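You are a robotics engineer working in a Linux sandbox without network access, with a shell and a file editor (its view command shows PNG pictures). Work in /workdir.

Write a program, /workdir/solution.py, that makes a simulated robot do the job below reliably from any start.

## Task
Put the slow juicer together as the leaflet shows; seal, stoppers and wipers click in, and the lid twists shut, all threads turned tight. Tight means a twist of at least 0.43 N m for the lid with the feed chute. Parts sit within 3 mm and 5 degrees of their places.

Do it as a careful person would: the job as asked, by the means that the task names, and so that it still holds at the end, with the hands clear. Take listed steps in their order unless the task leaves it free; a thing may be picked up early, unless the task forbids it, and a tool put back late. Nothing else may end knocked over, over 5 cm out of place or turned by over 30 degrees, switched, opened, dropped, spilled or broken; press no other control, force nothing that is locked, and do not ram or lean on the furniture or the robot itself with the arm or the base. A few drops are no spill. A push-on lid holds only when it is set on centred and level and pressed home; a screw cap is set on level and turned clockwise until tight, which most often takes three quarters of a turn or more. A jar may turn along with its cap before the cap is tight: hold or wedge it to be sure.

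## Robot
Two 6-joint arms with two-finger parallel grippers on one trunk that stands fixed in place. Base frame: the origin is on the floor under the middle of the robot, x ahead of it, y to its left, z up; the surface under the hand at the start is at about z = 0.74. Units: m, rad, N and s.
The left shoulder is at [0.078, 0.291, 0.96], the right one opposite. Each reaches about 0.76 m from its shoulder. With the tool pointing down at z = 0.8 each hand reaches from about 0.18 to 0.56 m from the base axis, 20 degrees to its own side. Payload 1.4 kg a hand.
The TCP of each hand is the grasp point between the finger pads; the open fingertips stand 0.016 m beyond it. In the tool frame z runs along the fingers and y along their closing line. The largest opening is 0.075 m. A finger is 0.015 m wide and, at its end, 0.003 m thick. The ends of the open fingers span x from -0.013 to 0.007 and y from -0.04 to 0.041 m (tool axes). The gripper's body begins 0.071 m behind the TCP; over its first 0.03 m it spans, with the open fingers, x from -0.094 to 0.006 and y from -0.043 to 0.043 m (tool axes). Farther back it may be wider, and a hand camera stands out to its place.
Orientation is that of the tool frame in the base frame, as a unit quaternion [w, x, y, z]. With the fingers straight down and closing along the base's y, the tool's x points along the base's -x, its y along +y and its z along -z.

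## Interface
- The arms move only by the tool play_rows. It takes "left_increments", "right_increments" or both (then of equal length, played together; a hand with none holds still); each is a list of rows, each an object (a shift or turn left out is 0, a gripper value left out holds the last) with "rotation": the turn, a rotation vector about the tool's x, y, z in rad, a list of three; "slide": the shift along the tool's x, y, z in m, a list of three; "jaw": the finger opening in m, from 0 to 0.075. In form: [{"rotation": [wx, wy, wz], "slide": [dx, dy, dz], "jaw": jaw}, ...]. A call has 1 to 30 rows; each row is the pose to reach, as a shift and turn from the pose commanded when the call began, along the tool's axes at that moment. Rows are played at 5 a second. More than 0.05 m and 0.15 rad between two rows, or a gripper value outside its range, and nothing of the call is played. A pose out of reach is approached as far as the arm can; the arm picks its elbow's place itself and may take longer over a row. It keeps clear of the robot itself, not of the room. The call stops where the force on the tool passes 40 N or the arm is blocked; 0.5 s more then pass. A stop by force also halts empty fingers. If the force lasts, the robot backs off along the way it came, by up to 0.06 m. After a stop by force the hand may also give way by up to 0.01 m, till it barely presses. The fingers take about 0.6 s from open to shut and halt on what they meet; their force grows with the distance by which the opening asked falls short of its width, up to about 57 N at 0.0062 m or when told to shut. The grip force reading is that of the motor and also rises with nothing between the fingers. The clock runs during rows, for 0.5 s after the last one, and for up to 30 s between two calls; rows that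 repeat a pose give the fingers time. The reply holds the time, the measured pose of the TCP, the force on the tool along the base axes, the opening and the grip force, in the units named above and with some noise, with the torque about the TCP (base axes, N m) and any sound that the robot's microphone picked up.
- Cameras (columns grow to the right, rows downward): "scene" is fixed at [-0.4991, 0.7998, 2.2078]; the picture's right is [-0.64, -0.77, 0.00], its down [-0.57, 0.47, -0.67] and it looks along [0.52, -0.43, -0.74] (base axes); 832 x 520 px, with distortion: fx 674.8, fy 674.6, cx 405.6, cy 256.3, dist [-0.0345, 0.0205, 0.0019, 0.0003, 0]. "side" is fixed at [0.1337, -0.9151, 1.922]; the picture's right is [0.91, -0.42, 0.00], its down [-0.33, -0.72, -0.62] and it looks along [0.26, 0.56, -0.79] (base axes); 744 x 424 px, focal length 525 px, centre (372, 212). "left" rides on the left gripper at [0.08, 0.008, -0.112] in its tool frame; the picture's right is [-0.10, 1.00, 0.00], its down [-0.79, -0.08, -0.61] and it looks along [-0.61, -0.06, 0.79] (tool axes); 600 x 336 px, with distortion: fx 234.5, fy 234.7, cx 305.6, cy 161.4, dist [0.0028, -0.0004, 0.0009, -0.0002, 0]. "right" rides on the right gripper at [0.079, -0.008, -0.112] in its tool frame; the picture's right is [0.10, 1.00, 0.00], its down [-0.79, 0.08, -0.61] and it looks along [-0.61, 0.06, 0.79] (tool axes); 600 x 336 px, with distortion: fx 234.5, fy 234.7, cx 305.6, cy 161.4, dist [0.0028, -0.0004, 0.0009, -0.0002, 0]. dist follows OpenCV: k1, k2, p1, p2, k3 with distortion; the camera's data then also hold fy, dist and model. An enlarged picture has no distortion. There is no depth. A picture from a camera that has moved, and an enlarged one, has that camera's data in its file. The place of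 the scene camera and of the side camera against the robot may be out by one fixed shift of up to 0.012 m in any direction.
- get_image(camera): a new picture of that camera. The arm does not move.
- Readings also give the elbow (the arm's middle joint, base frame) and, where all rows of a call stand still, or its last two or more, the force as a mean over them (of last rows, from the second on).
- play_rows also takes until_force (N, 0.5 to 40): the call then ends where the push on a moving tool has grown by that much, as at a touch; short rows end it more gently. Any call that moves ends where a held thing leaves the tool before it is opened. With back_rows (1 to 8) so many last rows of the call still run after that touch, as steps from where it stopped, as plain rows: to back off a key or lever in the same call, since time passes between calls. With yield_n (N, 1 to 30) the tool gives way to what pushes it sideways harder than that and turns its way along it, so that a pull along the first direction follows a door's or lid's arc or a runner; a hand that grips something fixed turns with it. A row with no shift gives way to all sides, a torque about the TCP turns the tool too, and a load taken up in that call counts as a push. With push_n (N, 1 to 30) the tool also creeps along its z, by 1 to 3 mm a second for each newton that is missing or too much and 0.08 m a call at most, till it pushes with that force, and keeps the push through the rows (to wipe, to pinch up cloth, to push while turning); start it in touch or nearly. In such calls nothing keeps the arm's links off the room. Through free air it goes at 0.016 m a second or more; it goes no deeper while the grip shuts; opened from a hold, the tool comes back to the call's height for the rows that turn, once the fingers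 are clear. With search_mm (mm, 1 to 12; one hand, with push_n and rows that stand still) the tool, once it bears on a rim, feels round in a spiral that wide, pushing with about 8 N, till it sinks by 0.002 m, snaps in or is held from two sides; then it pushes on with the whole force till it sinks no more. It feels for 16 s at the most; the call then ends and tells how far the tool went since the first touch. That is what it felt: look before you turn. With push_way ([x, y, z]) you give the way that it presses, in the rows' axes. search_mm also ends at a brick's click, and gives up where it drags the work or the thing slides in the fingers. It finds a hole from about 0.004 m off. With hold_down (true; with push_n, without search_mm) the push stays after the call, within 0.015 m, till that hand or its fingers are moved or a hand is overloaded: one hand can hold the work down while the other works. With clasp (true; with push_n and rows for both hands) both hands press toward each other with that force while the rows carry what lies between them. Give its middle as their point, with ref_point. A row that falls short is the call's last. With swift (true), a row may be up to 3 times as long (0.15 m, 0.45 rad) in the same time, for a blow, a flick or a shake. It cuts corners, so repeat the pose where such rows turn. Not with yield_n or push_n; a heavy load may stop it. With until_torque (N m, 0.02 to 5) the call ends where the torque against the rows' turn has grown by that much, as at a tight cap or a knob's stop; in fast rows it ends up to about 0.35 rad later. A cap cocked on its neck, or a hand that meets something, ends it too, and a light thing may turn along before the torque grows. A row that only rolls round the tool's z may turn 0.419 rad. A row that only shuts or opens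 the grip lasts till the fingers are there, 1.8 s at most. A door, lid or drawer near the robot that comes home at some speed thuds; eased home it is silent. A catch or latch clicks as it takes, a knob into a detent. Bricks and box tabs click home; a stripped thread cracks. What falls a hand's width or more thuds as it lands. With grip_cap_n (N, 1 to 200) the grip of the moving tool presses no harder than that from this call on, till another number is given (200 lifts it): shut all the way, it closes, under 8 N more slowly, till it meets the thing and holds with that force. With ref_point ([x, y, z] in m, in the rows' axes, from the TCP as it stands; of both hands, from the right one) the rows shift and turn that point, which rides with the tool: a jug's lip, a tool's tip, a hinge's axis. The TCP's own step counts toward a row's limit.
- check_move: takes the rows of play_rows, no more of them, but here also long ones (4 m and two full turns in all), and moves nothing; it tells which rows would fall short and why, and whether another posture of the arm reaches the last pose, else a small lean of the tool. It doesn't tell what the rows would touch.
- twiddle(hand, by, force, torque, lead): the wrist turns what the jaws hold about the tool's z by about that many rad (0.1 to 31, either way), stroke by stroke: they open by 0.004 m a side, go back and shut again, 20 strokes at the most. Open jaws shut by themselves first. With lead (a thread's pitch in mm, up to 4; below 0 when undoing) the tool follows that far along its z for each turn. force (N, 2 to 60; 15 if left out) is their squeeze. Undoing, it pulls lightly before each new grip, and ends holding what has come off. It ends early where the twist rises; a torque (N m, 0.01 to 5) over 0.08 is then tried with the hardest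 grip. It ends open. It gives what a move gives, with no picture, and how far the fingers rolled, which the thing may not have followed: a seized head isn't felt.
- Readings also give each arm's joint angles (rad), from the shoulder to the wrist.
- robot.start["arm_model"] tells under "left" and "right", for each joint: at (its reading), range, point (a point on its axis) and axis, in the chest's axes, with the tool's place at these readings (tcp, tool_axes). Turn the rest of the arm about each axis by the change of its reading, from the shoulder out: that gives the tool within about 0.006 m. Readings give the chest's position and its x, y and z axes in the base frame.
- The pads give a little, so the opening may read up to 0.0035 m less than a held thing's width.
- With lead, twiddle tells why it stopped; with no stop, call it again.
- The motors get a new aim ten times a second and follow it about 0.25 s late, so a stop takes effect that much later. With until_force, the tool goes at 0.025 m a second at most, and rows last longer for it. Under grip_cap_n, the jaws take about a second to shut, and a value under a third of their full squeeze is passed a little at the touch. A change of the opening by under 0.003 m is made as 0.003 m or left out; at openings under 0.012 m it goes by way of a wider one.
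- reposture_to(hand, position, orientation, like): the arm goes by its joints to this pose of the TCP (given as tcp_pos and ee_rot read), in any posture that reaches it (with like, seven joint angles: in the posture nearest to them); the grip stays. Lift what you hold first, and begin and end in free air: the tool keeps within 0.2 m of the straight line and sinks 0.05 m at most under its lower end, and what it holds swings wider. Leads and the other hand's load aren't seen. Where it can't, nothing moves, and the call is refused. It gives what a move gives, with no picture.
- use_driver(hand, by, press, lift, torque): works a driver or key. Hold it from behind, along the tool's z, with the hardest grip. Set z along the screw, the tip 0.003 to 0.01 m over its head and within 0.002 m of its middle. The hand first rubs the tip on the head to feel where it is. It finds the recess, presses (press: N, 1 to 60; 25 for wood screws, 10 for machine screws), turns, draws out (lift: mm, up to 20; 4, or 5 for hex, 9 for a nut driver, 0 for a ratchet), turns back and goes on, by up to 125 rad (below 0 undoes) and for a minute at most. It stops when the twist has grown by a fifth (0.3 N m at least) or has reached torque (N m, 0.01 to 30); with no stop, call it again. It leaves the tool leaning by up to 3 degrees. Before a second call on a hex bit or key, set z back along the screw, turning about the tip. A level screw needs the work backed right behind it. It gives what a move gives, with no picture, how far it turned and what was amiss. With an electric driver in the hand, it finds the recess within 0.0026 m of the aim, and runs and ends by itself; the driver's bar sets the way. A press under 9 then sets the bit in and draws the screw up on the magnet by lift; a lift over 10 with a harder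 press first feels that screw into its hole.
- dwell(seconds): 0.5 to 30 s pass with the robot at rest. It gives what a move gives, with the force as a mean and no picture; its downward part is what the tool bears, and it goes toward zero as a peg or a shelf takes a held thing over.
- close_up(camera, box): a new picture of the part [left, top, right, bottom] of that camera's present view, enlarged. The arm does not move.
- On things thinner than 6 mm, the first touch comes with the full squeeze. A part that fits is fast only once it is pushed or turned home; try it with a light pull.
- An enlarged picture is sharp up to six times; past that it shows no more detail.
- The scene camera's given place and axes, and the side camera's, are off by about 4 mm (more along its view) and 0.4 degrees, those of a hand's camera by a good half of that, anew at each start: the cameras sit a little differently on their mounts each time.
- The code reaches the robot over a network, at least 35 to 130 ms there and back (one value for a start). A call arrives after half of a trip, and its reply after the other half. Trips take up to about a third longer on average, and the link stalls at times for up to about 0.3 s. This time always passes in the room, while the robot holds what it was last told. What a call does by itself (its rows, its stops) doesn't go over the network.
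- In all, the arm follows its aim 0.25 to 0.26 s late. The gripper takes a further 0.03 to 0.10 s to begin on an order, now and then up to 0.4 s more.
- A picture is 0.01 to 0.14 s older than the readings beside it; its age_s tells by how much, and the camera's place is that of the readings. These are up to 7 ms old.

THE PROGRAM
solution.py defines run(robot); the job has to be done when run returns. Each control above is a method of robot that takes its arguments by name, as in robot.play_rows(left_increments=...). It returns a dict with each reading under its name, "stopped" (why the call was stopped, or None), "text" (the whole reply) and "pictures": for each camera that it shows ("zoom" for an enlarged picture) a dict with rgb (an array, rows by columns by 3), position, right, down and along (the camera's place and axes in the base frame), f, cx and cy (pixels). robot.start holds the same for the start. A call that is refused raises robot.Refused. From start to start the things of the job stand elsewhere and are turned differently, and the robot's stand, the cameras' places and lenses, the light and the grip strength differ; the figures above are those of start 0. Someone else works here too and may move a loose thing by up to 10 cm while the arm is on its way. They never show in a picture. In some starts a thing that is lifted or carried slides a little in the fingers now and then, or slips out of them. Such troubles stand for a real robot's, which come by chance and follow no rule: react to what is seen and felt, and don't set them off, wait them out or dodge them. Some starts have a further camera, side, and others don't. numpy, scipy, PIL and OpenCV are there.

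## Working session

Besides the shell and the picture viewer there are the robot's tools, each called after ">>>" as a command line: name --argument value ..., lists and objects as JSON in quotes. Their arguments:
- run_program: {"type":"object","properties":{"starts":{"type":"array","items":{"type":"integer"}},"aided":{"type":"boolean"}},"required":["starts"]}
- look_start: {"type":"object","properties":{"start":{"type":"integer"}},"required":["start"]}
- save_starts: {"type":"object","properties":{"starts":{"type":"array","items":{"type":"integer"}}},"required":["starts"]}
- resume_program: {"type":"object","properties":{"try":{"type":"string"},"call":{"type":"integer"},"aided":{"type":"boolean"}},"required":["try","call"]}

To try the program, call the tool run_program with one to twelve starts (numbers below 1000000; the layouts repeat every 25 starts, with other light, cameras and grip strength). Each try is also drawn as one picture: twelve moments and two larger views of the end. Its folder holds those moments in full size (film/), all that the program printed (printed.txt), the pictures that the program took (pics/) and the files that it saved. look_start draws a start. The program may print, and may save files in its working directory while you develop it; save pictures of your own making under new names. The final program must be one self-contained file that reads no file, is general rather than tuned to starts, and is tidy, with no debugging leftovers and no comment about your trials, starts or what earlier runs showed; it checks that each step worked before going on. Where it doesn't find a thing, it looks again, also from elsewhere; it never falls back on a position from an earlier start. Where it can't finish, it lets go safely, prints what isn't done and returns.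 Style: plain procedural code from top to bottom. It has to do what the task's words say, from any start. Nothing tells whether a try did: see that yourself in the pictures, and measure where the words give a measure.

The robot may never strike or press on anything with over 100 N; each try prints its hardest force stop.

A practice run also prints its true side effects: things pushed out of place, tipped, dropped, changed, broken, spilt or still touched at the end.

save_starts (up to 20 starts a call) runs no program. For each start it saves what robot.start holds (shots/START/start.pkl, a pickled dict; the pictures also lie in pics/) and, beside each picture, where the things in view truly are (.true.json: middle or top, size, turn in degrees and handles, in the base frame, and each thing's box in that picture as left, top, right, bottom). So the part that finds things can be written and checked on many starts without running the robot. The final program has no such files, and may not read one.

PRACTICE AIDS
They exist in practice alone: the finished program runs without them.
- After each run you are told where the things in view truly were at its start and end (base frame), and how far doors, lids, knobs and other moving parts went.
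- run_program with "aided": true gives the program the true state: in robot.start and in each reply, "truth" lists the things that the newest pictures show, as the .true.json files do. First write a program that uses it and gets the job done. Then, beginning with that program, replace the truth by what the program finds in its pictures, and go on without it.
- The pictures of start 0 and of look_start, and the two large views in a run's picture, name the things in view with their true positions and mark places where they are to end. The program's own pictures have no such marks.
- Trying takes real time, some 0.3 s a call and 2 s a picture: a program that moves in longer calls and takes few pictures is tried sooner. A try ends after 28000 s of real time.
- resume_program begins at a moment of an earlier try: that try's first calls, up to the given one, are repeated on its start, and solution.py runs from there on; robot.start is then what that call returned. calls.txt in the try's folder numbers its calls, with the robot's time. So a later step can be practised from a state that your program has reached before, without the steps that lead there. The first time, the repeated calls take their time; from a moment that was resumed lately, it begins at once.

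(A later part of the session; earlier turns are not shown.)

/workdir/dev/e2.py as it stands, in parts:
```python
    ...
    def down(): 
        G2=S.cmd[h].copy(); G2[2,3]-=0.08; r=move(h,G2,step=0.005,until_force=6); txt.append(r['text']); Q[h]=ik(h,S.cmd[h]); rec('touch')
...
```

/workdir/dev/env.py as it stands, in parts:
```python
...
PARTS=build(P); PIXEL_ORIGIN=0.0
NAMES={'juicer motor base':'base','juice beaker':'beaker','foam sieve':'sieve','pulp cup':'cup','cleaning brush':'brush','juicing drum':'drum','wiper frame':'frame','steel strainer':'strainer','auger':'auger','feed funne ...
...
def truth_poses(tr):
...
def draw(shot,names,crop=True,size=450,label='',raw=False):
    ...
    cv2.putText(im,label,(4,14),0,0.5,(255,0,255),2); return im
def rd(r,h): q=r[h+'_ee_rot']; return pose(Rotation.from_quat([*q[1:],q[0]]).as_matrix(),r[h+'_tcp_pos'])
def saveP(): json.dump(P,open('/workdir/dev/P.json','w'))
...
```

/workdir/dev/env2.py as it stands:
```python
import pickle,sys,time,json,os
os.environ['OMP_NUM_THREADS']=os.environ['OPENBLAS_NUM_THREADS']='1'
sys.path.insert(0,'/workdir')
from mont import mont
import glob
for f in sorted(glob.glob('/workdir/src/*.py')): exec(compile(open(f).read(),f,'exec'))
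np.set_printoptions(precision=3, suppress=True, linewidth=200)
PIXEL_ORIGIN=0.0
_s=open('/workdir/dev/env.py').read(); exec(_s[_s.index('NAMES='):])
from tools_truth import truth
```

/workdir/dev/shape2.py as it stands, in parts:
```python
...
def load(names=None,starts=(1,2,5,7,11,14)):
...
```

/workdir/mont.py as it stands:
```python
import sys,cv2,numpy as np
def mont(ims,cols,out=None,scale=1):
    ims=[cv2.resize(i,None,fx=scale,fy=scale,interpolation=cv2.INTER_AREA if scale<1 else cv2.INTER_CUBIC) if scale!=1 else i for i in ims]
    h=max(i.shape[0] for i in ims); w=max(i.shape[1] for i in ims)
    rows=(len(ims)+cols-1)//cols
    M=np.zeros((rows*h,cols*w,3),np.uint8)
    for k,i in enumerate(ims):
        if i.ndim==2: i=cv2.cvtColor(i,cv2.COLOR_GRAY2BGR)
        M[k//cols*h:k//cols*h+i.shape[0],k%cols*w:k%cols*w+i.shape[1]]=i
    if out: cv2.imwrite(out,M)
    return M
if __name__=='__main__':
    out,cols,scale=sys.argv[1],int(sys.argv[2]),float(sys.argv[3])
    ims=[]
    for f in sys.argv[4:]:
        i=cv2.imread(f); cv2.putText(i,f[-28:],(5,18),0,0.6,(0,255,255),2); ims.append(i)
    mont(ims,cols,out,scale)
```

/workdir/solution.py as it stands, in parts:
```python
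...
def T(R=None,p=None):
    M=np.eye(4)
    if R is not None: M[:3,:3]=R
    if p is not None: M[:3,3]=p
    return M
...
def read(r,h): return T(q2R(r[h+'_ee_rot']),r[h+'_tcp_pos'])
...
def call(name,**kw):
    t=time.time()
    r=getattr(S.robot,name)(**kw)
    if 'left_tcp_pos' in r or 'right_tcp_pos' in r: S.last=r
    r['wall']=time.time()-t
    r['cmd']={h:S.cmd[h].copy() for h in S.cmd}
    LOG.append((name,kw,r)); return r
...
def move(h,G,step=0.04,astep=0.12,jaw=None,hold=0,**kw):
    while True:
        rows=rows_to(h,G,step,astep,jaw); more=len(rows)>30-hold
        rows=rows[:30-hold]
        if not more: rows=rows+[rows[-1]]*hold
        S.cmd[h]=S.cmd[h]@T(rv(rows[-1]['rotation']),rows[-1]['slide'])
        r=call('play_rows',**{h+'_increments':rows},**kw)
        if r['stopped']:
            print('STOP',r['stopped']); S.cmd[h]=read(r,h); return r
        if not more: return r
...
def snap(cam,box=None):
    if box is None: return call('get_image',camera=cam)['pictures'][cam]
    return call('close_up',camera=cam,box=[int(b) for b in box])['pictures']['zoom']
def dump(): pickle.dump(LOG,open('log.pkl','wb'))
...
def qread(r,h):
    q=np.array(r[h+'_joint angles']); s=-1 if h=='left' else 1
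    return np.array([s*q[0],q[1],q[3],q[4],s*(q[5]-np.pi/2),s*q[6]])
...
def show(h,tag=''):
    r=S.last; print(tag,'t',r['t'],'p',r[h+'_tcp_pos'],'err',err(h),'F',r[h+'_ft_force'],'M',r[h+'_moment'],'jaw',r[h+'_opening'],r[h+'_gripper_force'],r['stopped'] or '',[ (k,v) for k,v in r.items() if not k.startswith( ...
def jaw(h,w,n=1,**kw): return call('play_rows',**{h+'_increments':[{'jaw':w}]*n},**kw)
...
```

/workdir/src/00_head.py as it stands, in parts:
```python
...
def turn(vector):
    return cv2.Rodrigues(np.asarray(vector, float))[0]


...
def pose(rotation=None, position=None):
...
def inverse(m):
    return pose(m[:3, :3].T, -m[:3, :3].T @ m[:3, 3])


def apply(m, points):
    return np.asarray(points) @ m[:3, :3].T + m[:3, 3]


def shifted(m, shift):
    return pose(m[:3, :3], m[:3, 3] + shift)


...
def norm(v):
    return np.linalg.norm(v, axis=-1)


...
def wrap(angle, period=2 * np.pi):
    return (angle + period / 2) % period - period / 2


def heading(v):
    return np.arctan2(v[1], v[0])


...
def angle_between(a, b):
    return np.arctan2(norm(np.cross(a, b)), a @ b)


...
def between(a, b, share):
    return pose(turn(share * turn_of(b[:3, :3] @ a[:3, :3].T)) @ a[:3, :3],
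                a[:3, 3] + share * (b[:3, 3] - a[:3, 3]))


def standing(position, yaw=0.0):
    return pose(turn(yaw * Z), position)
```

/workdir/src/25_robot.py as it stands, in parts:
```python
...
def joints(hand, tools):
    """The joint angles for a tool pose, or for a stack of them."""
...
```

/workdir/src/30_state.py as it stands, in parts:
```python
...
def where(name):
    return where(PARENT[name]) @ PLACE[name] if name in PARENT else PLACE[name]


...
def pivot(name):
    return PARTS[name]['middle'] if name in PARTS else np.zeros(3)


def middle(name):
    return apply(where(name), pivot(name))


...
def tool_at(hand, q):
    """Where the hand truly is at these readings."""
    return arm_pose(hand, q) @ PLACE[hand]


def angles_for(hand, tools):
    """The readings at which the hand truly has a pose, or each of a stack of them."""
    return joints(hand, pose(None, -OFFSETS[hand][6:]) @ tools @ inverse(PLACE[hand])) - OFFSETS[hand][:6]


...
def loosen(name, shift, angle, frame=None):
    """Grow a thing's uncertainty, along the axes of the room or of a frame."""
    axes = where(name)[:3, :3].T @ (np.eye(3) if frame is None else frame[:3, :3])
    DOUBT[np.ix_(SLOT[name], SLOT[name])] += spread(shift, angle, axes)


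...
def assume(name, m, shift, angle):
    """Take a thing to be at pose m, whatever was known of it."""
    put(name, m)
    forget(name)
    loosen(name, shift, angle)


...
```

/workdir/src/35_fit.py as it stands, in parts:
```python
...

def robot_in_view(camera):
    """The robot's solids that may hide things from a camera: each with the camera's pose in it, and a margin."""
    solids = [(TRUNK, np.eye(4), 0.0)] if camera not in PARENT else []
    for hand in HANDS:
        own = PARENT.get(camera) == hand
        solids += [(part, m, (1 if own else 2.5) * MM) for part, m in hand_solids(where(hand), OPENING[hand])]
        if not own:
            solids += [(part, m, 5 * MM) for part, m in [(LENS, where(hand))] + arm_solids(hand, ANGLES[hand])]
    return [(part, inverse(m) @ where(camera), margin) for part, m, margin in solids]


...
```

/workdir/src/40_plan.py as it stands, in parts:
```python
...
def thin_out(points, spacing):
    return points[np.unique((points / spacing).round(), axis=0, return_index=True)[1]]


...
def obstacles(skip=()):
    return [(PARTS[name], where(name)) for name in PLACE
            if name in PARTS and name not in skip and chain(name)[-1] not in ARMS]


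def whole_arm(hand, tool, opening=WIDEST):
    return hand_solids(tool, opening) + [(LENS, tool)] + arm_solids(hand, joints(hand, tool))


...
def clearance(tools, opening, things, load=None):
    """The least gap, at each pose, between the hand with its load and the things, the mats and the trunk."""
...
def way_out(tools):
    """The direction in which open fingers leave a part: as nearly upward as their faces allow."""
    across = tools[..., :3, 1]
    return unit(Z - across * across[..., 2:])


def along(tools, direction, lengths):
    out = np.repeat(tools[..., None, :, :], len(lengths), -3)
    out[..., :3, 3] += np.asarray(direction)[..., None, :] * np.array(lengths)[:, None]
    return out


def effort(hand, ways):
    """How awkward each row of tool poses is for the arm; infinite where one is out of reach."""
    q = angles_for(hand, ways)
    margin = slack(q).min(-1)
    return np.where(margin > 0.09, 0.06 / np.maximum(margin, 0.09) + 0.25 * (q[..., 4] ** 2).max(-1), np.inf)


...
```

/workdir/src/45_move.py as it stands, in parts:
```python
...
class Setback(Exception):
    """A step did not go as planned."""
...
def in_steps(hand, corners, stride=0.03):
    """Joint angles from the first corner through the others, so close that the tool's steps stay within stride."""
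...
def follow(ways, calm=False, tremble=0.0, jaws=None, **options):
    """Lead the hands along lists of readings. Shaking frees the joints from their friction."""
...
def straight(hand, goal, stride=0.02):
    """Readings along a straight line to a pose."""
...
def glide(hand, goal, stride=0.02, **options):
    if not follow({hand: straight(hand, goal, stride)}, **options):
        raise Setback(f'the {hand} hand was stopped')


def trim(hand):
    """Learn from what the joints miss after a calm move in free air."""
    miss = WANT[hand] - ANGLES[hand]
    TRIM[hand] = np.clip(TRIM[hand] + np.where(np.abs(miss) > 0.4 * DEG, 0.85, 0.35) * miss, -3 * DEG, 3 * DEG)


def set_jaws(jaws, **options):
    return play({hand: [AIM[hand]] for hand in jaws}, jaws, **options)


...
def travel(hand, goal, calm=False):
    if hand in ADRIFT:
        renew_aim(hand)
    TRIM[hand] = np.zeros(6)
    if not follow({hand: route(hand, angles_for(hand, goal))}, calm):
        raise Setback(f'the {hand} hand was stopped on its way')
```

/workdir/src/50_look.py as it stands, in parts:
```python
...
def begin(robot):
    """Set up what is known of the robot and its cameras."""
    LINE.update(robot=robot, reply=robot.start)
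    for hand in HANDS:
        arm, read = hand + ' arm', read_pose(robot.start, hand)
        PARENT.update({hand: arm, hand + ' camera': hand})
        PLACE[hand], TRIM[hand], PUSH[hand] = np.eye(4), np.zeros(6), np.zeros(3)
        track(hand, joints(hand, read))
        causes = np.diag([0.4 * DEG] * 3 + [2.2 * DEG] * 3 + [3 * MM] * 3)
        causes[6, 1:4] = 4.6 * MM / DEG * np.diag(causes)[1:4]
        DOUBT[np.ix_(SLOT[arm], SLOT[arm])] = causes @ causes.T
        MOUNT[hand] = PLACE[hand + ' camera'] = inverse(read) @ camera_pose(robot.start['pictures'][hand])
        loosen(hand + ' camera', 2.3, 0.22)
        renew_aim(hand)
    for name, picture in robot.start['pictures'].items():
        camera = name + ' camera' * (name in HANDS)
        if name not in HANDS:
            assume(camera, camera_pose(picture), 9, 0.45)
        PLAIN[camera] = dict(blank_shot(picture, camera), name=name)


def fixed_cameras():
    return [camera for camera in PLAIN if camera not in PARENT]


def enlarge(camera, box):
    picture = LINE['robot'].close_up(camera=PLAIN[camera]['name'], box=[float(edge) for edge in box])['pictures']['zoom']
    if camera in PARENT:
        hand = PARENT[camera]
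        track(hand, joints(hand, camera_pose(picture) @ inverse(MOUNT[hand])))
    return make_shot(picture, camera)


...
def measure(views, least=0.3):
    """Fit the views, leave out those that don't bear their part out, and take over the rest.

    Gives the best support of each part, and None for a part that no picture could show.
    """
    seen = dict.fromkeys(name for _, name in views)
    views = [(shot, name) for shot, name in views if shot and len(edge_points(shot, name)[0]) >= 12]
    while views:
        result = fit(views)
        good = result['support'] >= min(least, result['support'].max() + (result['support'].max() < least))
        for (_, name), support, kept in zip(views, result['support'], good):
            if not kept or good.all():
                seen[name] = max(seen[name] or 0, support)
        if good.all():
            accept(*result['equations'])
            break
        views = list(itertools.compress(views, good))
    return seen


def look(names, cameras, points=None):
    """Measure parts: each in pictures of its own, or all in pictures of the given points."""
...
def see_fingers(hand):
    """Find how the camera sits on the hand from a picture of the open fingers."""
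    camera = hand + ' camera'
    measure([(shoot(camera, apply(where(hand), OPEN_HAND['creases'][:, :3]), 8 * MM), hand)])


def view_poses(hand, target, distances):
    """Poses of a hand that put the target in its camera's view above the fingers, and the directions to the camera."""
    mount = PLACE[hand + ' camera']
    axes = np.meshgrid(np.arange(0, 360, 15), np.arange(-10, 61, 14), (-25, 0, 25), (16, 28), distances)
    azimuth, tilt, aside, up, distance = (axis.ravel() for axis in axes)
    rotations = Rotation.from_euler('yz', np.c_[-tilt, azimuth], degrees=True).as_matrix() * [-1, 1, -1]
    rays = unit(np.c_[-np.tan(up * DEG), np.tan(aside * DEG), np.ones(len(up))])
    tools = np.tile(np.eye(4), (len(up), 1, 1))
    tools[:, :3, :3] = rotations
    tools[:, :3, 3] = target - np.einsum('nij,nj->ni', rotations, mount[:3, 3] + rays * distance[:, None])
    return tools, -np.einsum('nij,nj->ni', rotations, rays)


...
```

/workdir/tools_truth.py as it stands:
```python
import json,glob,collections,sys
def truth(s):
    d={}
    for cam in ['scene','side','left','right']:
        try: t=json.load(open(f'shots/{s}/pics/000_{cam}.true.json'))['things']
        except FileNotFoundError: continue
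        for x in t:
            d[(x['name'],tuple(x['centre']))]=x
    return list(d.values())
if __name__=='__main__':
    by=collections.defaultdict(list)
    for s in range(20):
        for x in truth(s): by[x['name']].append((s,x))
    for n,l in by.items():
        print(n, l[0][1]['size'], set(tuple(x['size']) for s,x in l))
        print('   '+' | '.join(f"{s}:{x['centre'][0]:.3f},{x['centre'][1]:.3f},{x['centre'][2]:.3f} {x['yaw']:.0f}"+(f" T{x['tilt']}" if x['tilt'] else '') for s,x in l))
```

View /workdir/v/a.png

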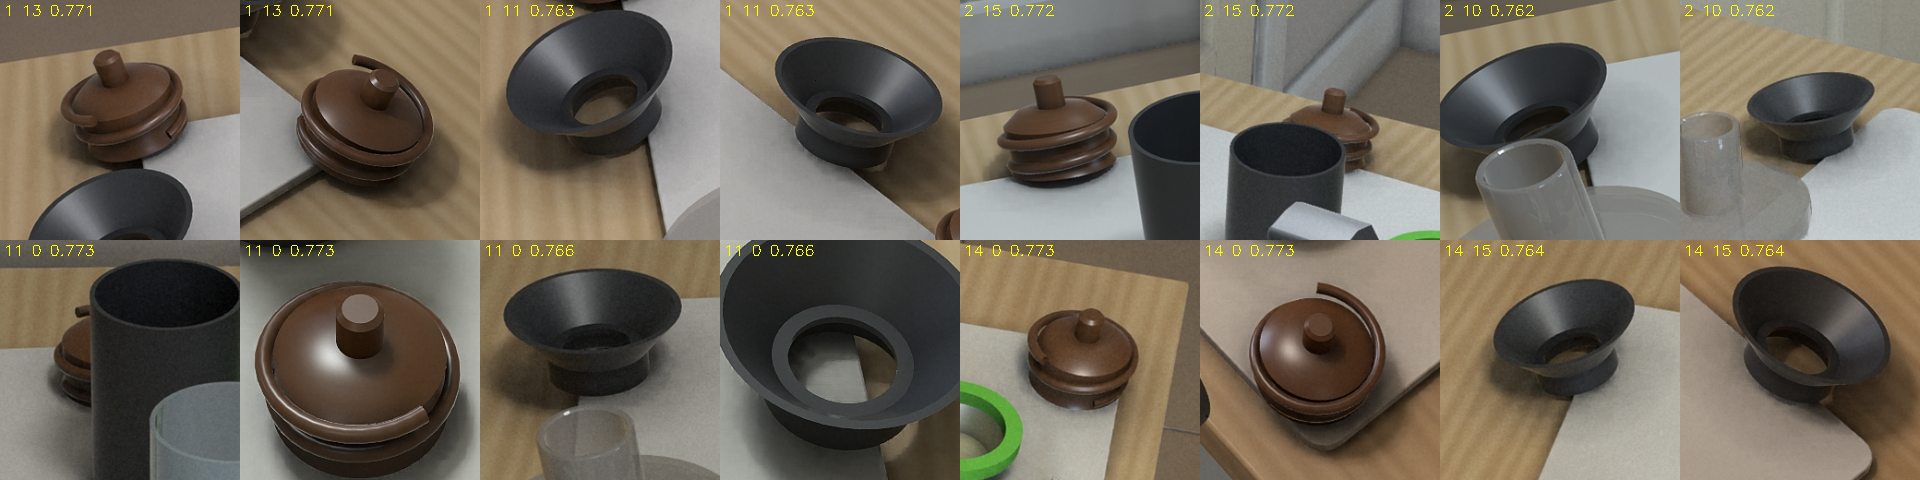

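```bash
cd /workdir && cat > src/60_hold.py <<'E'

# ---------------------------------------------------------------- taking hold

def eyes(hand):
    return [hand + ' camera']


def off_target(hand, goal, point=None):
    """How far a point that rides with the hand is from where it would be with the hand at goal."""
    point = where(hand)[:3, 3] if point is None else point
    return apply(goal @ inverse(where(hand)), point) - point


def reach_for(hand, name, grip, opening):
    """Bring the fingers round a part; grip is the tool's pose in the part's frame."""
    def tool(height):
        m = where(name) @ grip
        return shifted(m, height * way_out(m))

    before = middle(name)
    travel(hand, tool(0.05))
    set_jaws({hand: opening})
    if (look([name], eyes(hand))[name] or 0) < 0.3 or norm(middle(name) - before) > 0.015:
        raise Setback(f'the {name} is not where it was')
    for _ in range(3):
        glide(hand, tool(0.026), calm=True)
        trim(hand)
        look([name], eyes(hand))
        if norm(off_target(hand, tool(0.026))) < 2 * MM:
            break
    for _ in range(3):
        glide(hand, tool(0.0), stride=0.007, tremble=0.7, calm=True)
        trim(hand)
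        if norm(off_target(hand, tool(0.0))) < 1.5 * MM:
            break


def withdraw(hands, height=0.045):
    goals = {hand: tool_at(hand, WANT[hand]) for hand in hands}
    follow({hand: straight(hand, shifted(m, height * way_out(m)), 0.009) for hand, m in goals.items()}, tremble=0.7)
E
cat > src/65_base.py <<'E'

# ---------------------------------------------------------------- step 1: the base

BASE_LIFT = 0.016


def base_course():
    """Poses of the base, clear of the parts, from where it stands to the front of the gap between the mats."""
    wiper = min(middle('wiper 1'), middle('wiper 2'), key=lambda p: p[1])
    ideal = np.array([max(wiper[0] + 0.016, 0.3), (wiper[1] + middle('brush')[1]) / 2 + 0.03, -np.pi / 2])
    step = np.array([0.01, 0.01, 10 * DEG])
    cells = np.moveaxis(np.mgrid[-2:36, -16:17, -27:28], 0, -1) * step
    edge = [(0.155, y) for y in np.arange(-0.4, 0.4, 0.01)]
    for part, m in obstacles(['base']):
        points = apply(m, part['skin'])[:, :2]
        edge += list(thin_out(points[ConvexHull(points).vertices], 0.008))
    gaps = np.zeros(cells.shape[:3])
    for k in range(cells.shape[2]):
        local = (np.array(edge) - (ideal + cells[:, :, k])[..., None, :2]) @ turn((ideal + cells[0, 0, k])[2] * Z)[:2, :2]
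        gaps[:, :, k] = norm(np.maximum(np.abs(local) - PARTS['base']['box'][1][:2], 0)).min(-1)
    m = where('base')
    start = np.r_[m[:2, 3] - ideal[:2], wrap(heading(m[:3, 0]) - ideal[2])]
    toll = 1 + (0.025 / np.maximum(gaps, MM)) ** 2 + 1000 * (cells[..., 0] > max(start[0] + 0.01, 0.12))
    cost = np.abs(cells) @ [8, 25, 2.5] + 80 * np.maximum(0.025 - gaps, 0) + 100 * (gaps < 5 * MM)
    moves = np.array([move for move in itertools.product((-1, 0, 1), repeat=3) if any(move)])
    choice = np.full(cost.shape, -1)
    for _ in range(60):
        padded = np.pad(cost, 1, constant_values=np.inf)
        for k, (a, b, c) in enumerate(moves + 1):
            offer = padded[a:, b:, c:][tuple(map(slice, cost.shape))] + toll * norm(moves[k] * [0.01, 0.01, 0.02])
            choice[offer < cost] = k
            cost = np.minimum(cost, offer)
    cell = np.array(np.unravel_index(np.argmin(norm((cells - start) / step)), cost.shape))
    course = [start, start]
    while choice[tuple(cell)] >= 0:
        cell = cell + moves[choice[tuple(cell)]]
        course.append(cells[tuple(cell)])
    course = np.array(course + [cells[tuple(cell)]] * 2) + ideal
    return np.array([standing([x, y, TABLE], yaw) for x, y, yaw in (course[:-1] + course[1:]) / 2])


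def base_grips(course):
    """Grips on opposite points of the rim that follow the course farthest, and how many of its poses that is."""
    grips, things = GRIPS['base'], obstacles()
    tools = course @ grips['tool'][:, :, None]
    costs = []
    for hand in HANDS:
        ease = np.maximum.accumulate(effort(hand, along(tools, Z, [0, 0.05])), -1)
        costs.append(ease + 0.8 * grips['tilt'][:, None, None] ** 2)
    half = len(HEADINGS) // 2
    costs[1] = np.roll(costs[1], -half, 1)
    for _ in range(60):
        total = costs[0].min(0) + costs[1].min(0) - np.arange(len(course)) - 6 * (np.arange(len(course)) == len(course) - 1)
        k, last = np.unravel_index(np.argmin(total), total.shape)
        if np.isinf(total[k, last]):
            break
        kinds = [np.argmin(cost[:, k, last]) for cost in costs]
        chosen = [grips['tool'][kinds[0], k], grips['tool'][kinds[1], (k + half) % len(HEADINGS)]]
        poses = [where('base') @ grip for grip in chosen]
        cramped = [clearance([m], 0.015, things).min() < 0.5 * MM for m in poses]
        if not any(cramped) and clearance([poses[0]], 0.015, whole_arm(HANDS[1], poses[1], 0.015)).min() > 0.012:
            return dict(zip(HANDS, chosen)), last + 1
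        for cost, kind, bad in zip(costs, kinds, cramped):
            if bad or not any(cramped):
                cost[kind, k] = np.inf
    raise Setback('the two hands find no hold on the base')


def carry_base(course):
    """Lift the base a little with both hands, lead it along the course, and set it down."""
    grips = {hand: inverse(where('base')) @ where(hand) for hand in HANDS}

    def lead(poses, height, **options):
        ways = {hand: list(angles_for(hand, pose(None, height * Z) @ np.array(poses) @ grips[hand])) for hand in HANDS}
        if not follow(ways, **options):
            raise Setback('the hands were stopped with the base')

    def heights(m):
        return np.array([(where(hand) - m @ grips[hand])[2, 3] for hand in HANDS])

    def bear(m):
        for _ in range(6):
            lead([m], BASE_LIFT, calm=True)
            short = BASE_LIFT - heights(m)
            print('bear',short/MM,[PUSH[h][2] for h in HANDS])
            if np.abs(short).max() < 4 * MM:
                return
            for hand, lack in zip(HANDS, short):
                PUSH[hand] = np.minimum(PUSH[hand] + 250 * lack * Z, 22)

    start = where('base')
    course = [shifted(m, (start[2, 3] - TABLE) * Z) for m in course]
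    for hand in HANDS:
        PUSH[hand] = 8 * Z
    bear(start)
    fine = [between(a, b, share) for a, b in zip([start] + course, course) for share in (0.5, 1)]
    for first in range(0, len(fine), 12):
        lead(fine[first:first + 12], BASE_LIFT, tremble=0.7)
        print('carry',heights(fine[first:first + 12][-1])/MM,[off_target(h,shifted(fine[first:first + 12][-1],BASE_LIFT*Z)@grips[h])/MM for h in HANDS])
    lead([shifted(course[-1], height * Z) for height in np.linspace(BASE_LIFT, -0.008, 8)], 0, tremble=0.7)
    for share in (0.5, 0):
        for hand in HANDS:
            PUSH[hand] = share * PUSH[hand]
        lead(course[-1:], 0)
    put('base', between(*(where(hand) @ inverse(grips[hand]) for hand in HANDS), 0.5))
    loosen('base', (3, 3, 2), (1, 1, 2))


def place_base():
    for _ in range(6):
        course = base_course()
        if len(course) < 6:
            return
        grips, count = base_grips(course)
        print('stroke',count,len(course),course[count-1][:2,3],heading(course[count-1][:3,0])/DEG)
        for hand in HANDS:
            reach_for(hand, 'base', grips[hand], 0.015)
        set_jaws(dict.fromkeys(HANDS, 0.0))
        carry_base(course[:count])
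        set_jaws(dict.fromkeys(HANDS, 0.015))
        withdraw(HANDS)
        look(['base'], fixed_cameras() + eyes('left') + eyes('right'))
E
cat > dev/harness.py <<'E'

# ================= dev harness
import os,sys,time,json,pickle,re,glob,traceback,builtins
np.set_printoptions(precision=2, suppress=True, linewidth=220)
cv2.setNumThreads(1)
sys.path.insert(0,'/workdir')
_s=open('/workdir/dev/env.py').read(); exec(_s[_s.index('NAMES='):])
from tools_truth import truth as _truth
_m=re.search(r'start(\d+)',os.getcwd()); START=int(_m.group(1)) if _m else 0
_log=open('log.txt','a',buffering=1); N={'call':0,'ov':0,'t':0}; _T0=time.time()
def print(*a): builtins.print(f"[{N['call']} {N['t']:.0f}]",*a,file=_log)
class Spy:
    def __init__(s,r): s.r=r; s.start=r.start; s.Refused=r.Refused
    def __getattr__(s,n):
        def f(**k):
            r=getattr(s.r,n)(**k); N['call']+=1; N['t']=r.get('t',N['t'])
            x=[(a,b) for a,b in r.items() if not a.startswith(('left_','right_','chest')) and a not in('t','text','truth','pictures','stopped') and 'joints allow' not in a]
            if r.get('stopped') or x: print('  !!',n,r.get('stopped'),str(x)[:300])
            if 'truth' in r: N['truth']=r['truth']
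            return r
        return f
_measure=measure
def measure(views,*a,**k):
    b={n:where(n) for _,n in views}; r=_measure(views,*a,**k); names=list(dict.fromkeys(n for _,n in views))
    shots=list({id(s):s for s,_ in views if s}.values())
    if DRAW and shots:
        N['ov']+=1; os.makedirs('ov',exist_ok=True)
        ims=[draw(s,[n for x,n in views if x is s],size=400,label=f"{N['ov']} {s['camera']}") for s in shots[:4]]
        cv2.imwrite(f"ov/{N['ov']:03d}.jpg",np.hstack(ims))
    print(f"  ov{N['ov']}",','.join(s['camera'][:2] for s in shots),' '.join(f"{n}:{r[n]:.2f}"+(f"{((middle(n)-apply(b[n],pivot(n)))/MM).round(1)}" if len(names)<4 else '') for n in names if r[n] is not None))
    return r
DRAW=True
STATE=['PLACE','PARENT','OFFSETS','ANGLES','OPENING','AIM','WANT','TRIM','PUSH','ADRIFT','PLAIN','MOUNT']
def checkpoint(tag):
    call('dwell',seconds=0.5)
    d={k:globals()[k] for k in STATE if k!='PLAIN'}; d['PLAIN']={c:{a:b for a,b in p.items() if a!='robot'} for c,p in PLAIN.items()}
    d['DOUBT']={(a,b):DOUBT[np.ix_(SLOT[a],SLOT[b])] for a in SLOT for b in SLOT}; d['N']={k:v for k,v in N.items() if k!='truth'}; d['tag']=tag; d['reply']={k:v for k,v in LINE['reply'].items() if k not in('pictures','truth')}
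    os.makedirs('/workdir/ck',exist_ok=True); pickle.dump(d,open(f"/workdir/ck/{START}_{N['t']:.1f}_{os.path.basename(os.getcwd())[:3]}.pkl",'wb')); print('CHECKPOINT',tag,'call',N['call'])
def restore(robot):
    r=robot.start; fs=glob.glob(f'/workdir/ck/{START}_*.pkl'); fs=sorted(fs,key=lambda f:abs(float(f.split('_')[-2])-r['t']))[:8]; ds=[pickle.load(open(f,'rb')) for f in fs]
    d=min(ds,key=lambda d:sum(norm(np.subtract(d['reply'][h+'_tcp_pos'],r[h+'_tcp_pos'])) for h in HANDS)+0.002*abs(d['reply']['t']-r['t']))
    for k in STATE:
        if k in d: globals()[k].clear(); globals()[k].update(d[k])
    for (a,b),v in d['DOUBT'].items():
        if a in SLOT and b in SLOT: DOUBT[np.ix_(SLOT[a],SLOT[b])]=v
    N.update(d['N']); LINE.update(robot=robot,reply=r); print('RESTORED',d['tag'],d['reply']['t'],r['t'],[np.subtract(d['reply'][h+'_tcp_pos'],r[h+'_tcp_pos'])/MM for h in HANDS]); return d['tag']
def truth_init():
    tr=_truth(START%25); T=truth_poses(tr); tilt={NAMES.get(t['name']):t['tilt'] for t in tr}
    f=f'/workdir/dev/al{START%25}.pkl'
    if os.path.exists(f):
        for n,m in pickle.load(open(f,'rb'))['place'].items():
            if n in PARTS and (n=='lid' or tilt.get(n)): T[n]=m
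    for n,m in T.items(): assume(n,m,(4,4,3 if tilt.get(n) else 1),(6,6,3) if tilt.get(n) or n=='lid' else (0.7,0.7,3))
def tool_pose(hand,x,y,z,az,tilt): return pose(turn(SIDE[hand]*az*DEG*Z)@turn(-tilt*DEG*Y)@np.diag([-1.,1,-1]),[x,SIDE[hand]*y,z])
def dev_survey():
    for h in HANDS: see_fingers(h)
    names=[n for n in PARTS if n in PLACE]
    look(['base'],fixed_cameras())
    for k,p in enumerate([(0.27,0.36,0.98,0,-8),(0.47,0.40,0.97,10,14),(0.30,0.17,1.02,-35,10),(0.27,0.45,1.04,5,25)]):
        follow({h:in_steps(h,[WANT[h],joints(h,tool_pose(h,*p))]) for h in HANDS})
        for h in HANDS:
            shots=[enlarge(h+' camera',b) for b in([10,0,310,168],[290,0,590,168])]
            measure([(s,n) for n in names for s in shots])
    print('offsets',[OFFSETS[h]/np.r_[[DEG]*6,[MM]*3] for h in HANDS])
def guard(f):
    def run(robot):
        try: f(Spy(robot))
        except Exception: traceback.print_exc(file=_log); builtins.print('FAILED',traceback.format_exc()[-300:])
        print('END real',round(time.time()-_T0),'cpu',round(time.process_time()))
    return run
E
cat > dev/m1.py <<'E'
@guard
def run(robot):
    begin(robot); truth_init(); dev_survey(); checkpoint('survey')
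    place_base(); checkpoint('base')
E
cat > build.sh <<'E'
#!/bin/sh
cd /workdir
if [ -n "$1" ]; then cat src/*.py dev/harness.py dev/$1.py > solution.py; else cat src/*.py > solution.py; fi
python3 -m py_compile solution.py
E
chmod +x build.sh
cat > dev/t_base.py <<'E'
exec(open('/workdir/dev/env2.py').read())
renew_aim=lambda h:None
for s in range(20):
    class R: start=pickle.load(open(f'/workdir/shots/{s}/start.pkl','rb'))
    PLACE.clear(); PARENT.clear(); DOUBT[:]=0; PLAIN.clear(); begin(R)
    for n,m in truth_poses(truth(s)).items(): assume(n,m,3,1)
    out=[]; t=time.time()
    for k in range(6):
        c=base_course()
        if len(c)<6: break
        g,n=base_grips(c); m=c[n-1]; out.append(f"{n}/{len(c)} {m[:2,3]} {heading(m[:3,0])/DEG:.0f} tilt {[round(angle_between(-Z,x[:3,2])/DEG) for x in g.values()]}"); PLACE['base']=m
    print(s,' | '.join(out),f'{time.time()-t:.1f}')
E
python3 dev/t_base.py
```

```text
0 8/8 [ 0.424 -0.021] -90 tilt [25, 20] 2.5
1 20/20 [ 0.29  -0.016] -90 tilt [15, 20] 2.5
2 12/12 [ 0.49 -0.06] -90 tilt [60, 20] 2.3
3 21/21 [0.3   0.023] -90 tilt [0, 25] 2.3
4 16/16 [ 0.3   -0.098] -90 tilt [35, 0] 2.4
5 19/19 [0.423 0.027] -90 tilt [40, 45] 2.4
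6 20/23 [ 0.377 -0.058] -75 tilt [55, 35] 2.3
7 23/23 [ 0.29  -0.003] -100 tilt [0, 30] 2.3
8 16/16 [0.3   0.019] -90 tilt [15, 15] 2.3Traceback (most recent call last):
  File "/workdir/dev/t_base.py", line 11, in <module>
    g,n=base_grips(c); m=c[n-1]; out.append(f"{n}/{len(c)} {m[:2,3]} {heading(m[:3,0])/DEG:.0f} tilt {[round(angle_between(-Z,x[:3,2])/DEG) for x in g.values()]}"); PLACE['base']=m
        ~~~~~~~~~~^^^
  File "/workdir/src/65_base.py", line 66, in base_grips
    raise Setback('the two hands find no hold on the base')
Setback: the two hands find no hold on the base
```

```bash
cd /workdir && python3 - <<'E'
p='src/65_base.py'; s=open(p).read()
s=s.replace('''    cost = np.abs(cells) @ [8, 25, 2.5] + 80 * np.maximum(0.025 - gaps, 0) + 100 * (gaps < 5 * MM)
''','''    on_mat = np.maximum(np.abs(cells[..., 1]) - (wiper[1] - middle('brush')[1] - 0.48) / 2, 0)
    cost = np.abs(cells) @ [20, 10, 5] + 30 * on_mat + 100 * np.maximum(0.025 - gaps, 0) + 100 * (gaps < 5 * MM)
''')
s=s.replace("for _ in range(60):\n        total","for _ in range(400):\n        total")
open(p,'w').write(s)
E
sed -i 's/        g,n=base_grips(c);/        try: g,n=base_grips(c)\n        except Setback: out.append("NO HOLD"); break\n       /' dev/t_base.py; python3 dev/t_base.py
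```

```text
0 17/17 [ 0.334 -0.061] -90 tilt [25, 20] 2.7
1 19/19 [ 0.3   -0.016] -90 tilt [15, 20] 2.4
2 26/26 [ 0.3  -0.07] -90 tilt [50, 5] 2.3
3 21/21 [0.3   0.023] -90 tilt [0, 25] 2.4
4 16/16 [ 0.3   -0.098] -90 tilt [35, 0] 2.6
5 19/19 [0.423 0.027] -90 tilt [40, 45] 2.4
6 20/23 [ 0.377 -0.058] -75 tilt [55, 35] 2.5
7 23/23 [ 0.29  -0.003] -100 tilt [0, 30] 2.5
8 16/16 [0.3   0.019] -90 tilt [15, 15] 2.6
9 7/25 [ 0.482 -0.053] 10 tilt [70, 30] | 16/19 [ 0.332 -0.073] -75 tilt [35, 20] 4.1
10 21/21 [0.3  0.03] -90 tilt [0, 50] 2.4
11 10/20 [ 0.468 -0.084] -175 tilt [55, 30] | 12/12 [ 0.383 -0.094] -90 tilt [40, 5] 3.8
12 16/16 [0.316 0.027] -90 tilt [15, 20] 2.5
13 17/17 [ 0.29  -0.011] -80 tilt [0, 25] 2.4
14 19/21 [ 0.432 -0.016] -85 tilt [55, 50] 2.4
15 16/16 [0.3   0.005] -90 tilt [5, 20] 2.5
16 10/19 [ 0.456 -0.056] -115 tilt [45, 40] | 11/11 [ 0.381 -0.041] -90 tilt [35, 5] 3.5
17 20/22 [ 0.323 -0.076] -85 tilt [30, 30] 2.5
18 9/31 [0.537 0.   ] -90 tilt [40, 45] | 25/25 [0.367 0.045] -80 tilt [40, 50] 3.9
19 23/23 [0.392 0.07 ] -90 tilt [40, 50] 2.5
```

```bash
cd /workdir && ./build.sh m1
```

```text
(no output)
```

>>> run_program --starts '[1,11]'

```text
start 1: the program ran to its end; ended at 1 s after 1 calls; force stops 0; side effects: none; picture: runs/015_start1/film.png
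truly, at the start (base frame, m): juicer motor base middle [0.465, 0.019, 0.827], turned -22.0 degrees; juice beaker middle [0.392, -0.248, 0.795], turned -120.0 degrees; foam sieve middle [0.323, -0.373, 0.762], turned -89.0 degrees; pulp cup middle [0.428, -0.357, 0.8], turned -89.0 degrees; cleaning brush middle [0.255, -0.287, 0.765], turned 1.0 degrees; juicing drum middle [0.582, 0.387, 0.786], turned 74.0 degrees; wiper frame middle [0.38, 0.455, 0.77], turned -90.0 degrees; steel strainer middle [0.364, 0.305, 0.777], turned 100.0 degrees; auger middle [0.633, -0.508, 0.771], turned 25.0 degrees; feed funnel middle [0.647, -0.381, 0.763], turned 7.0 degrees; food pusher middle [0.313, -0.498, 0.797], turned 19.0 degrees; shaft seal middle [0.269, 0.509, 0.76], turned 106.0 degrees; juice stopper middle [0.416, 0.205, 0.753], turned -170.0 degrees; pulp stopper middle [0.252, 0.201, 0.754], turned 68.0 degrees; silicone wiper middle [0.257, 0.31, 0.775], turned -90.0 degrees; silicone wiper middle [0.257, 0.255, 0.775], turned -90.0 degrees
truly, at the end (base frame, m): juicer motor base middle [0.465, 0.019, 0.827], turned -22.0 degrees; juice beaker middle [0.392, -0.248, 0.795], turned -120.0 degrees; foam sieve middle [0.323, -0.373, 0.762], turned -89.0 degrees; pulp cup middle [0.428, -0.357, 0.8], turned -89.0 degrees; cleaning brush middle [0.255, -0.287, 0.765], turned 1.0 degrees; juicing drum middle [0.582, 0.387, 0.786], turned 74.0 degrees; wiper frame middle [0.38, 0.455, 0.77], turned -90.0 degrees; steel strainer middle [0.364, 0.305, 0.777], turned 100.0 degrees; auger middle [0.633, -0.508, 0.771], turned 25.0 degrees; feed funnel middle [0.647, -0.381, 0.763], turned 7.0 degrees; food pusher middle [0.313, -0.498, 0.797], turned 19.0 degrees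; shaft seal middle [0.269, 0.509, 0.76], turned 106.0 degrees; juice stopper middle [0.416, 0.205, 0.753], turned -170.0 degrees; pulp stopper middle [0.252, 0.201, 0.754], turned 68.0 degrees; silicone wiper middle [0.257, 0.31, 0.775], turned -90.0 degrees; silicone wiper middle [0.257, 0.255, 0.775], turned -90.0 degrees
FAILED tion.py", line 987, in call
    track(hand, joints(hand, read_pose(reply, hand)))
    ~~~~~^^^^^^^^^^^^^^^^^^^^^^^^^^^^^^^^^^^^^^^^^^^^
  File "solution.py", line 548, in track
    PLACE[hand] = between(np.eye(4), PLACE[hand], keep)
                                     ~~~~~^^^^^^
KeyError: 'right'

start 11: the program ran to its end; ended at 1 s after 1 calls; force stops 0; side effects: none; picture: runs/015_start11/film.png
truly, at the start (base frame, m): juicer motor base middle [0.554, -0.081, 0.827], turned 165.0 degrees; juice beaker middle [0.478, -0.329, 0.795], turned -157.0 degrees; foam sieve middle [0.401, -0.458, 0.762], turned -87.0 degrees; pulp cup middle [0.505, -0.438, 0.8], turned -87.0 degrees; cleaning brush middle [0.33, -0.374, 0.765], turned 3.0 degrees; juicing drum middle [0.667, 0.251, 0.786], turned -99.0 degrees; wiper frame middle [0.478, 0.351, 0.77], turned -87.0 degrees; steel strainer middle [0.471, 0.152, 0.777], turned 174.0 degrees; auger middle [0.531, -0.542, 0.773], turned -87.0 degrees; feed funnel middle [0.699, -0.499, 0.766], turned -86.0 degrees; food pusher middle [0.371, -0.546, 0.797], turned -121.0 degrees; shaft seal middle [0.371, 0.387, 0.76], turned 90.0 degrees; juice stopper middle [0.443, 0.24, 0.761], turned 176.0 degrees; pulp stopper middle [0.342, 0.244, 0.761], turned 138.0 degrees; silicone wiper middle [0.364, 0.2, 0.775], turned -87.0 degrees; silicone wiper middle [0.367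, 0.145, 0.775], turned -87.0 degrees
truly, at the end (base frame, m): juicer motor base middle [0.554, -0.081, 0.827], turned 165.0 degrees; juice beaker middle [0.478, -0.329, 0.795], turned -157.0 degrees; foam sieve middle [0.401, -0.458, 0.762], turned -87.0 degrees; pulp cup middle [0.505, -0.438, 0.8], turned -87.0 degrees; cleaning brush middle [0.33, -0.374, 0.765], turned 3.0 degrees; juicing drum middle [0.667, 0.251, 0.786], turned -99.0 degrees; wiper frame middle [0.478, 0.351, 0.77], turned -87.0 degrees; steel strainer middle [0.471, 0.152, 0.777], turned 174.0 degrees; auger middle [0.531, -0.542, 0.773], turned -87.0 degrees; feed funnel middle [0.699, -0.499, 0.766], turned -86.0 degrees; food pusher middle [0.371, -0.546, 0.797], turned -121.0 degrees; shaft seal middle [0.371, 0.387, 0.76], turned 90.0 degrees; juice stopper middle [0.443, 0.24, 0.761], turned 176.0 degrees; pulp stopper middle [0.342, 0.244, 0.761], turned 138.0 degrees; silicone wiper middle [0.364, 0.2, 0.775], turned -87.0 degrees; silicone wiper middle [0.367, 0.145, 0.775], turned -87.0 degrees
FAILED tion.py", line 987, in call
    track(hand, joints(hand, read_pose(reply, hand)))
    ~~~~~^^^^^^^^^^^^^^^^^^^^^^^^^^^^^^^^^^^^^^^^^^^^
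  File "solution.py", line 548, in track
    PLACE[hand] = between(np.eye(4), PLACE[hand], keep)
                                     ~~~~~^^^^^^
KeyError: 'right'
```

```bash
cd /workdir && python3 - <<'E'
p='src/50_look.py'; s=open(p).read()
s=s.replace("""        loosen(hand + ' camera', 2.3, 0.22)
        renew_aim(hand)
""","""        loosen(hand + ' camera', 2.3, 0.22)
    for hand in HANDS:
        renew_aim(hand)
""")
open(p,'w').write(s)
E
cat > dev/mock.py <<'E'
"""python3 dev/mock.py starts...: runs solution.py (dev build) against a perfect kinematic robot, no pictures."""
import sys,os,pickle,time
os.environ['OMP_NUM_THREADS']=os.environ['OPENBLAS_NUM_THREADS']='1'
import numpy as np
for st in sys.argv[1:]:
    d=f'/tmp/mock/000_start{st}'; os.makedirs(d,exist_ok=True); os.chdir(d)
    if os.path.exists('log.txt'): os.remove('log.txt')
    G={'MOCK':True}; exec(compile(open('/workdir/solution.py').read(),'solution.py','exec'),G)
    class Rob:
        class Refused(Exception): pass
        def __init__(s):
            s.start=pickle.load(open(f'/workdir/shots/{st}/start.pkl','rb')); s.m={h:G['read_pose'](s.start,h) for h in G['HANDS']}; s.jaw=dict.fromkeys(s.m,0.075); s.t=0; s.calls=0
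        def reply(s):
            r={'stopped':None,'t':s.t,'text':''}; s.calls+=1
            for h,m in s.m.items():
                q=G['joints'](h,m)
                if h in G['PUSH']:
                    for _ in range(3): q=G['joints'](h,m)-(G['aim_for'](h,q)-q-G['TRIM'][h])
                m=G['links'](h,q)[-1]
                r.update({h+'_tcp_pos':m[:3,3].tolist(),h+'_ee_rot':np.roll(G['Rotation'].from_matrix(m[:3,:3]).as_quat(),1).tolist(),h+'_opening':max(s.jaw[h],G.get('WIDTH',{}).get(h,0)-0.001),h+'_joint angles':[0]*7,h+'_ft_force':[0,0,0],h+'_moment':[0,0,0]})
            return r
        def play_rows(s,**k):
            for h in s.m:
                rows=k.get(h+'_increments')
                if not rows: continue
                assert len(rows)<=30; prev=np.eye(4)
                for row in rows:
                    m=G['pose'](G['turn'](row['rotation']),row['slide']); dp=np.linalg.norm(m[:3,3]-prev[:3,3]); da=np.linalg.norm(G['turn_of'](G['inverse'](prev)@m)); prev=m
                    assert dp<=0.05 and da<=0.15,(dp,da)
                    if G['slack'](G['joints'](h,s.m[h]@m))<0: G['print']('  !! LIMIT',h,np.degrees(G['joints'](h,s.m[h]@m)))
                    s.jaw[h]=row.get('jaw',s.jaw[h])
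                s.m[h]=s.m[h]@m; n=len(rows)
            s.t+=0.2*n+0.6; return s.reply()
        def reposture_to(s,hand,position,orientation,like):
            s.m[hand]=G['pose'](G['Rotation'].from_quat(np.roll(orientation,-1)).as_matrix(),position); s.t+=1; return s.reply()
        def dwell(s,seconds): s.t+=seconds; return s.reply()
    def enlarge(camera,box):
        p=G['PLAIN'][camera]; k=p['size'][0]/(box[2]-box[0]); return dict(camera=camera,f=p['f']*k,centre=(p['centre']-box[:2])*k,size=p['size'],robot=G['robot_in_view'](camera))
    def measure(views,*a,**k):
        out=dict.fromkeys(n for _,n in views); txt=[]
        for sh,n in views:
            c=len(G['edge_points'](sh,n)[0]) if sh else 0
            if c>=12: out[n]=0.7
            txt.append(f"{sh['camera'][:2] if sh else '--'}:{n}:{c}")
        G['DOUBT'][:]*=0.2
        if len(txt)<14: G['print']('  look',' '.join(txt))
        return out
    G.update(enlarge=enlarge,measure=measure,checkpoint=lambda tag:G['print']('CHECKPOINT',tag))
    r=Rob(); t=time.time(); G['run'](r); print(st,'sim',round(r.t),'calls',r.calls,'cpu',round(time.time()-t),'limit',open('log.txt').read().count('LIMIT'))
E
./build.sh m1 && python3 dev/mock.py 1 11 && cat /tmp/mock/000_start11/log.txt | tail -32
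```

```text
FAILED PARTS[name]['skin']) if points is None else points
                   ~~~~~^^^^^^
  File "solution.py", line 429, in where
    return where(PARENT[name]) @ PLACE[name] if name in PARENT else PLACE[name]
                                                                    ~~~~~^^^^^^
KeyError: 'base'

1 sim 2 calls 2 cpu 0 limit 0
FAILED PARTS[name]['skin']) if points is None else points
                   ~~~~~^^^^^^
  File "solution.py", line 429, in where
    return where(PARENT[name]) @ PLACE[name] if name in PARENT else PLACE[name]
                                                                    ~~~~~^^^^^^
KeyError: 'base'

11 sim 2 calls 2 cpu 0 limit 0
[2 2]   look le:left:136
[2 2]   look ri:right:136
Traceback (most recent call last):
  File "solution.py", line 1476, in run
    try: f(Spy(robot))
         ~^^^^^^^^^^^^
  File "solution.py", line 1482, in run
    begin(robot); truth_init(); dev_survey(); checkpoint('survey')
                                ~~~~~~~~~~^^
  File "solution.py", line 1467, in dev_survey
    look(['base'],fixed_cameras())
    ~~~~^^^^^^^^^^^^^^^^^^^^^^^^^^
  File "solution.py", line 1200, in look
    views += [(shoot_at(camera, name) if points is None else shot, name) for name in names]
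               ~~~~~~~~^^^^^^^^^^^^^^
  File "solution.py", line 1171, in shoot_at
    points = apply(where(name), PARTS[name]['skin']) if points is None else points
                   ~~~~~^^^^^^
  File "solution.py", line 429, in where
    return where(PARENT[name]) @ PLACE[name] if name in PARENT else PLACE[name]
                                                                    ~~~~~^^^^^^
KeyError: 'base'
[2 2] END real 0 cpu 2
```

```bash
cd /workdir && sed -i "s#f'shots/#f'/workdir/shots/#" tools_truth.py && sed -i "s/builtins.print('FAILED',traceback.format_exc()\[-300:\])/builtins.print('FAILED',traceback.format_exc().strip().split(chr(10))[-1][:150])/" dev/harness.py && ./build.sh m1 && python3 dev/mock.py 1 11 && grep -v look /tmp/mock/000_start11/log.txt | tail -22 | cut -c1-200
```

```text
1 sim 59 calls 25 cpu 3 limit 0
FAILED Setback: the base is not where it was
11 sim 21 calls 9 cpu 2 limit 0
[6 14] offsets [array([0., 0., 0., 0., 0., 0., 0., 0., 0.]), array([0., 0., 0., 0., 0., 0., 0., 0., 0.])]
[6 14] CHECKPOINT survey
[6 14] stroke 2 20 [ 0.55 -0.08] 172.50000000000003
Traceback (most recent call last):
  File "solution.py", line 1476, in run
    try: f(Spy(robot))
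         ~^^^^^^^^^^^^
  File "solution.py", line 1483, in run
    place_base(); checkpoint('base')
    ~~~~~~~~~~^^
  File "solution.py", line 1404, in place_base
    reach_for(hand, 'base', grips[hand], 0.015)
    ~~~~~~~~~^^^^^^^^^^^^^^^^^^^^^^^^^^^^^^^^^^
  File "solution.py", line 1270, in reach_for
    raise Setback(f'the {name} is not where it was')
Setback: the base is not where it was
[9 21] END real 2 cpu 7
```

```bash
cd /workdir && python3 - <<'E'
p='src/65_base.py'; s=open(p).read()
s=s.replace("toll = 1 + (0.025 / np.maximum(gaps, MM)) ** 2 + 1000 * (cells[..., 0] > max(start[0] + 0.01, 0.12))",
"toll = 1 + (0.02 / np.maximum(gaps, MM)) ** 2 + (np.maximum(cells[..., 0] + ideal[0] - 0.42, 0) / 0.07) ** 2")
open(p,'w').write(s)
p='src/60_hold.py'; s=open(p).read()
s=s.replace('''def off_target(''','''def near(name, point, radius):
    points = apply(where(name), PARTS[name]['skin'])
    return points[norm(points - point) < radius]


def off_target(''')
s=s.replace('''    before = middle(name)
''','''    def inspect():
        return look([name], eyes(hand), near(name, tool(0)[:3, 3], 0.125))[name] or 0

    before = middle(name)
''')
s=s.replace("if (look([name], eyes(hand))[name] or 0) < 0.3 or","if inspect() < 0.3 or").replace("""        trim(hand)
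        look([name], eyes(hand))
""","""        trim(hand)
        inspect()
""")
open(p,'w').write(s)
E
./build.sh m1 && python3 dev/mock.py $(seq 0 19) | tr '\n' ';' ; for s in $(seq 0 19); do echo $s $(grep stroke /tmp/mock/000_start$s/log.txt | cut -d' ' -f4- | cut -c1-26); done
```

```text
0 sim 56 calls 24 cpu 3 limit 0;1 sim 59 calls 25 cpu 3 limit 0;2 sim 65 calls 28 cpu 3 limit 0;3 sim 61 calls 26 cpu 3 limit 0;4 sim 57 calls 25 cpu 3 limit 0;5 sim 61 calls 26 cpu 3 limit 0;6 sim 60 calls 26 cpu 3 limit 0;7 sim 62 calls 27 cpu 3 limit 0;8 sim 56 calls 24 cpu 3 limit 0;FAILED Setback: the base is not where it was;9 sim 65 calls 29 cpu 5 limit 0;10 sim 60 calls 26 cpu 3 limit 0;11 sim 100 calls 43 cpu 5 limit 0;12 sim 56 calls 24 cpu 3 limit 0;13 sim 56 calls 24 cpu 3 limit 0;14 sim 61 calls 26 cpu 3 limit 0;15 sim 58 calls 25 cpu 3 limit 0;16 sim 59 calls 25 cpu 3 limit 0;17 sim 59 calls 25 cpu 3 limit 0;18 sim 99 calls 43 cpu 5 limit 0;19 sim 61 calls 26 cpu 3 limit 0;0 17 17 [ 0.33 -0.06] -90.0
1 20 20 [ 0.29 -0.02] -90.0
2 26 26 [ 0.3 -0.07] -90.0
3 21 21 [0.3 0.02] -90.0
4 16 16 [ 0.3 -0.1] -90.0
5 22 22 [0.42 0.03] -90.0
6 20 23 [ 0.38 -0.06] -74.99
7 23 23 [ 0.29 -0. ] -100.0
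8 16 16 [0.3 0.02] -90.0
9 14 25 [ 0.41 -0.05] -5.000 12 12 [ 0.33 -0.07] -90.0
10 21 21 [0.3 0.03] -90.0
11 12 22 [ 0.45 -0.07] -175.0 12 12 [ 0.38 -0.09] -90.0
12 16 16 [0.32 0.03] -90.0
13 17 17 [ 0.29 -0.01] -80.0
14 23 25 [ 0.43 -0.02] -85.0
15 16 16 [0.3 0.01] -90.0
16 18 22 [ 0.38 -0.05] -115.0
17 19 21 [ 0.33 -0.08] -85.0
18 8 29 [0.55 0.01] -94.99999 22 22 [0.37 0.05] -80.0
19 23 23 [0.39 0.07] -90.0
```

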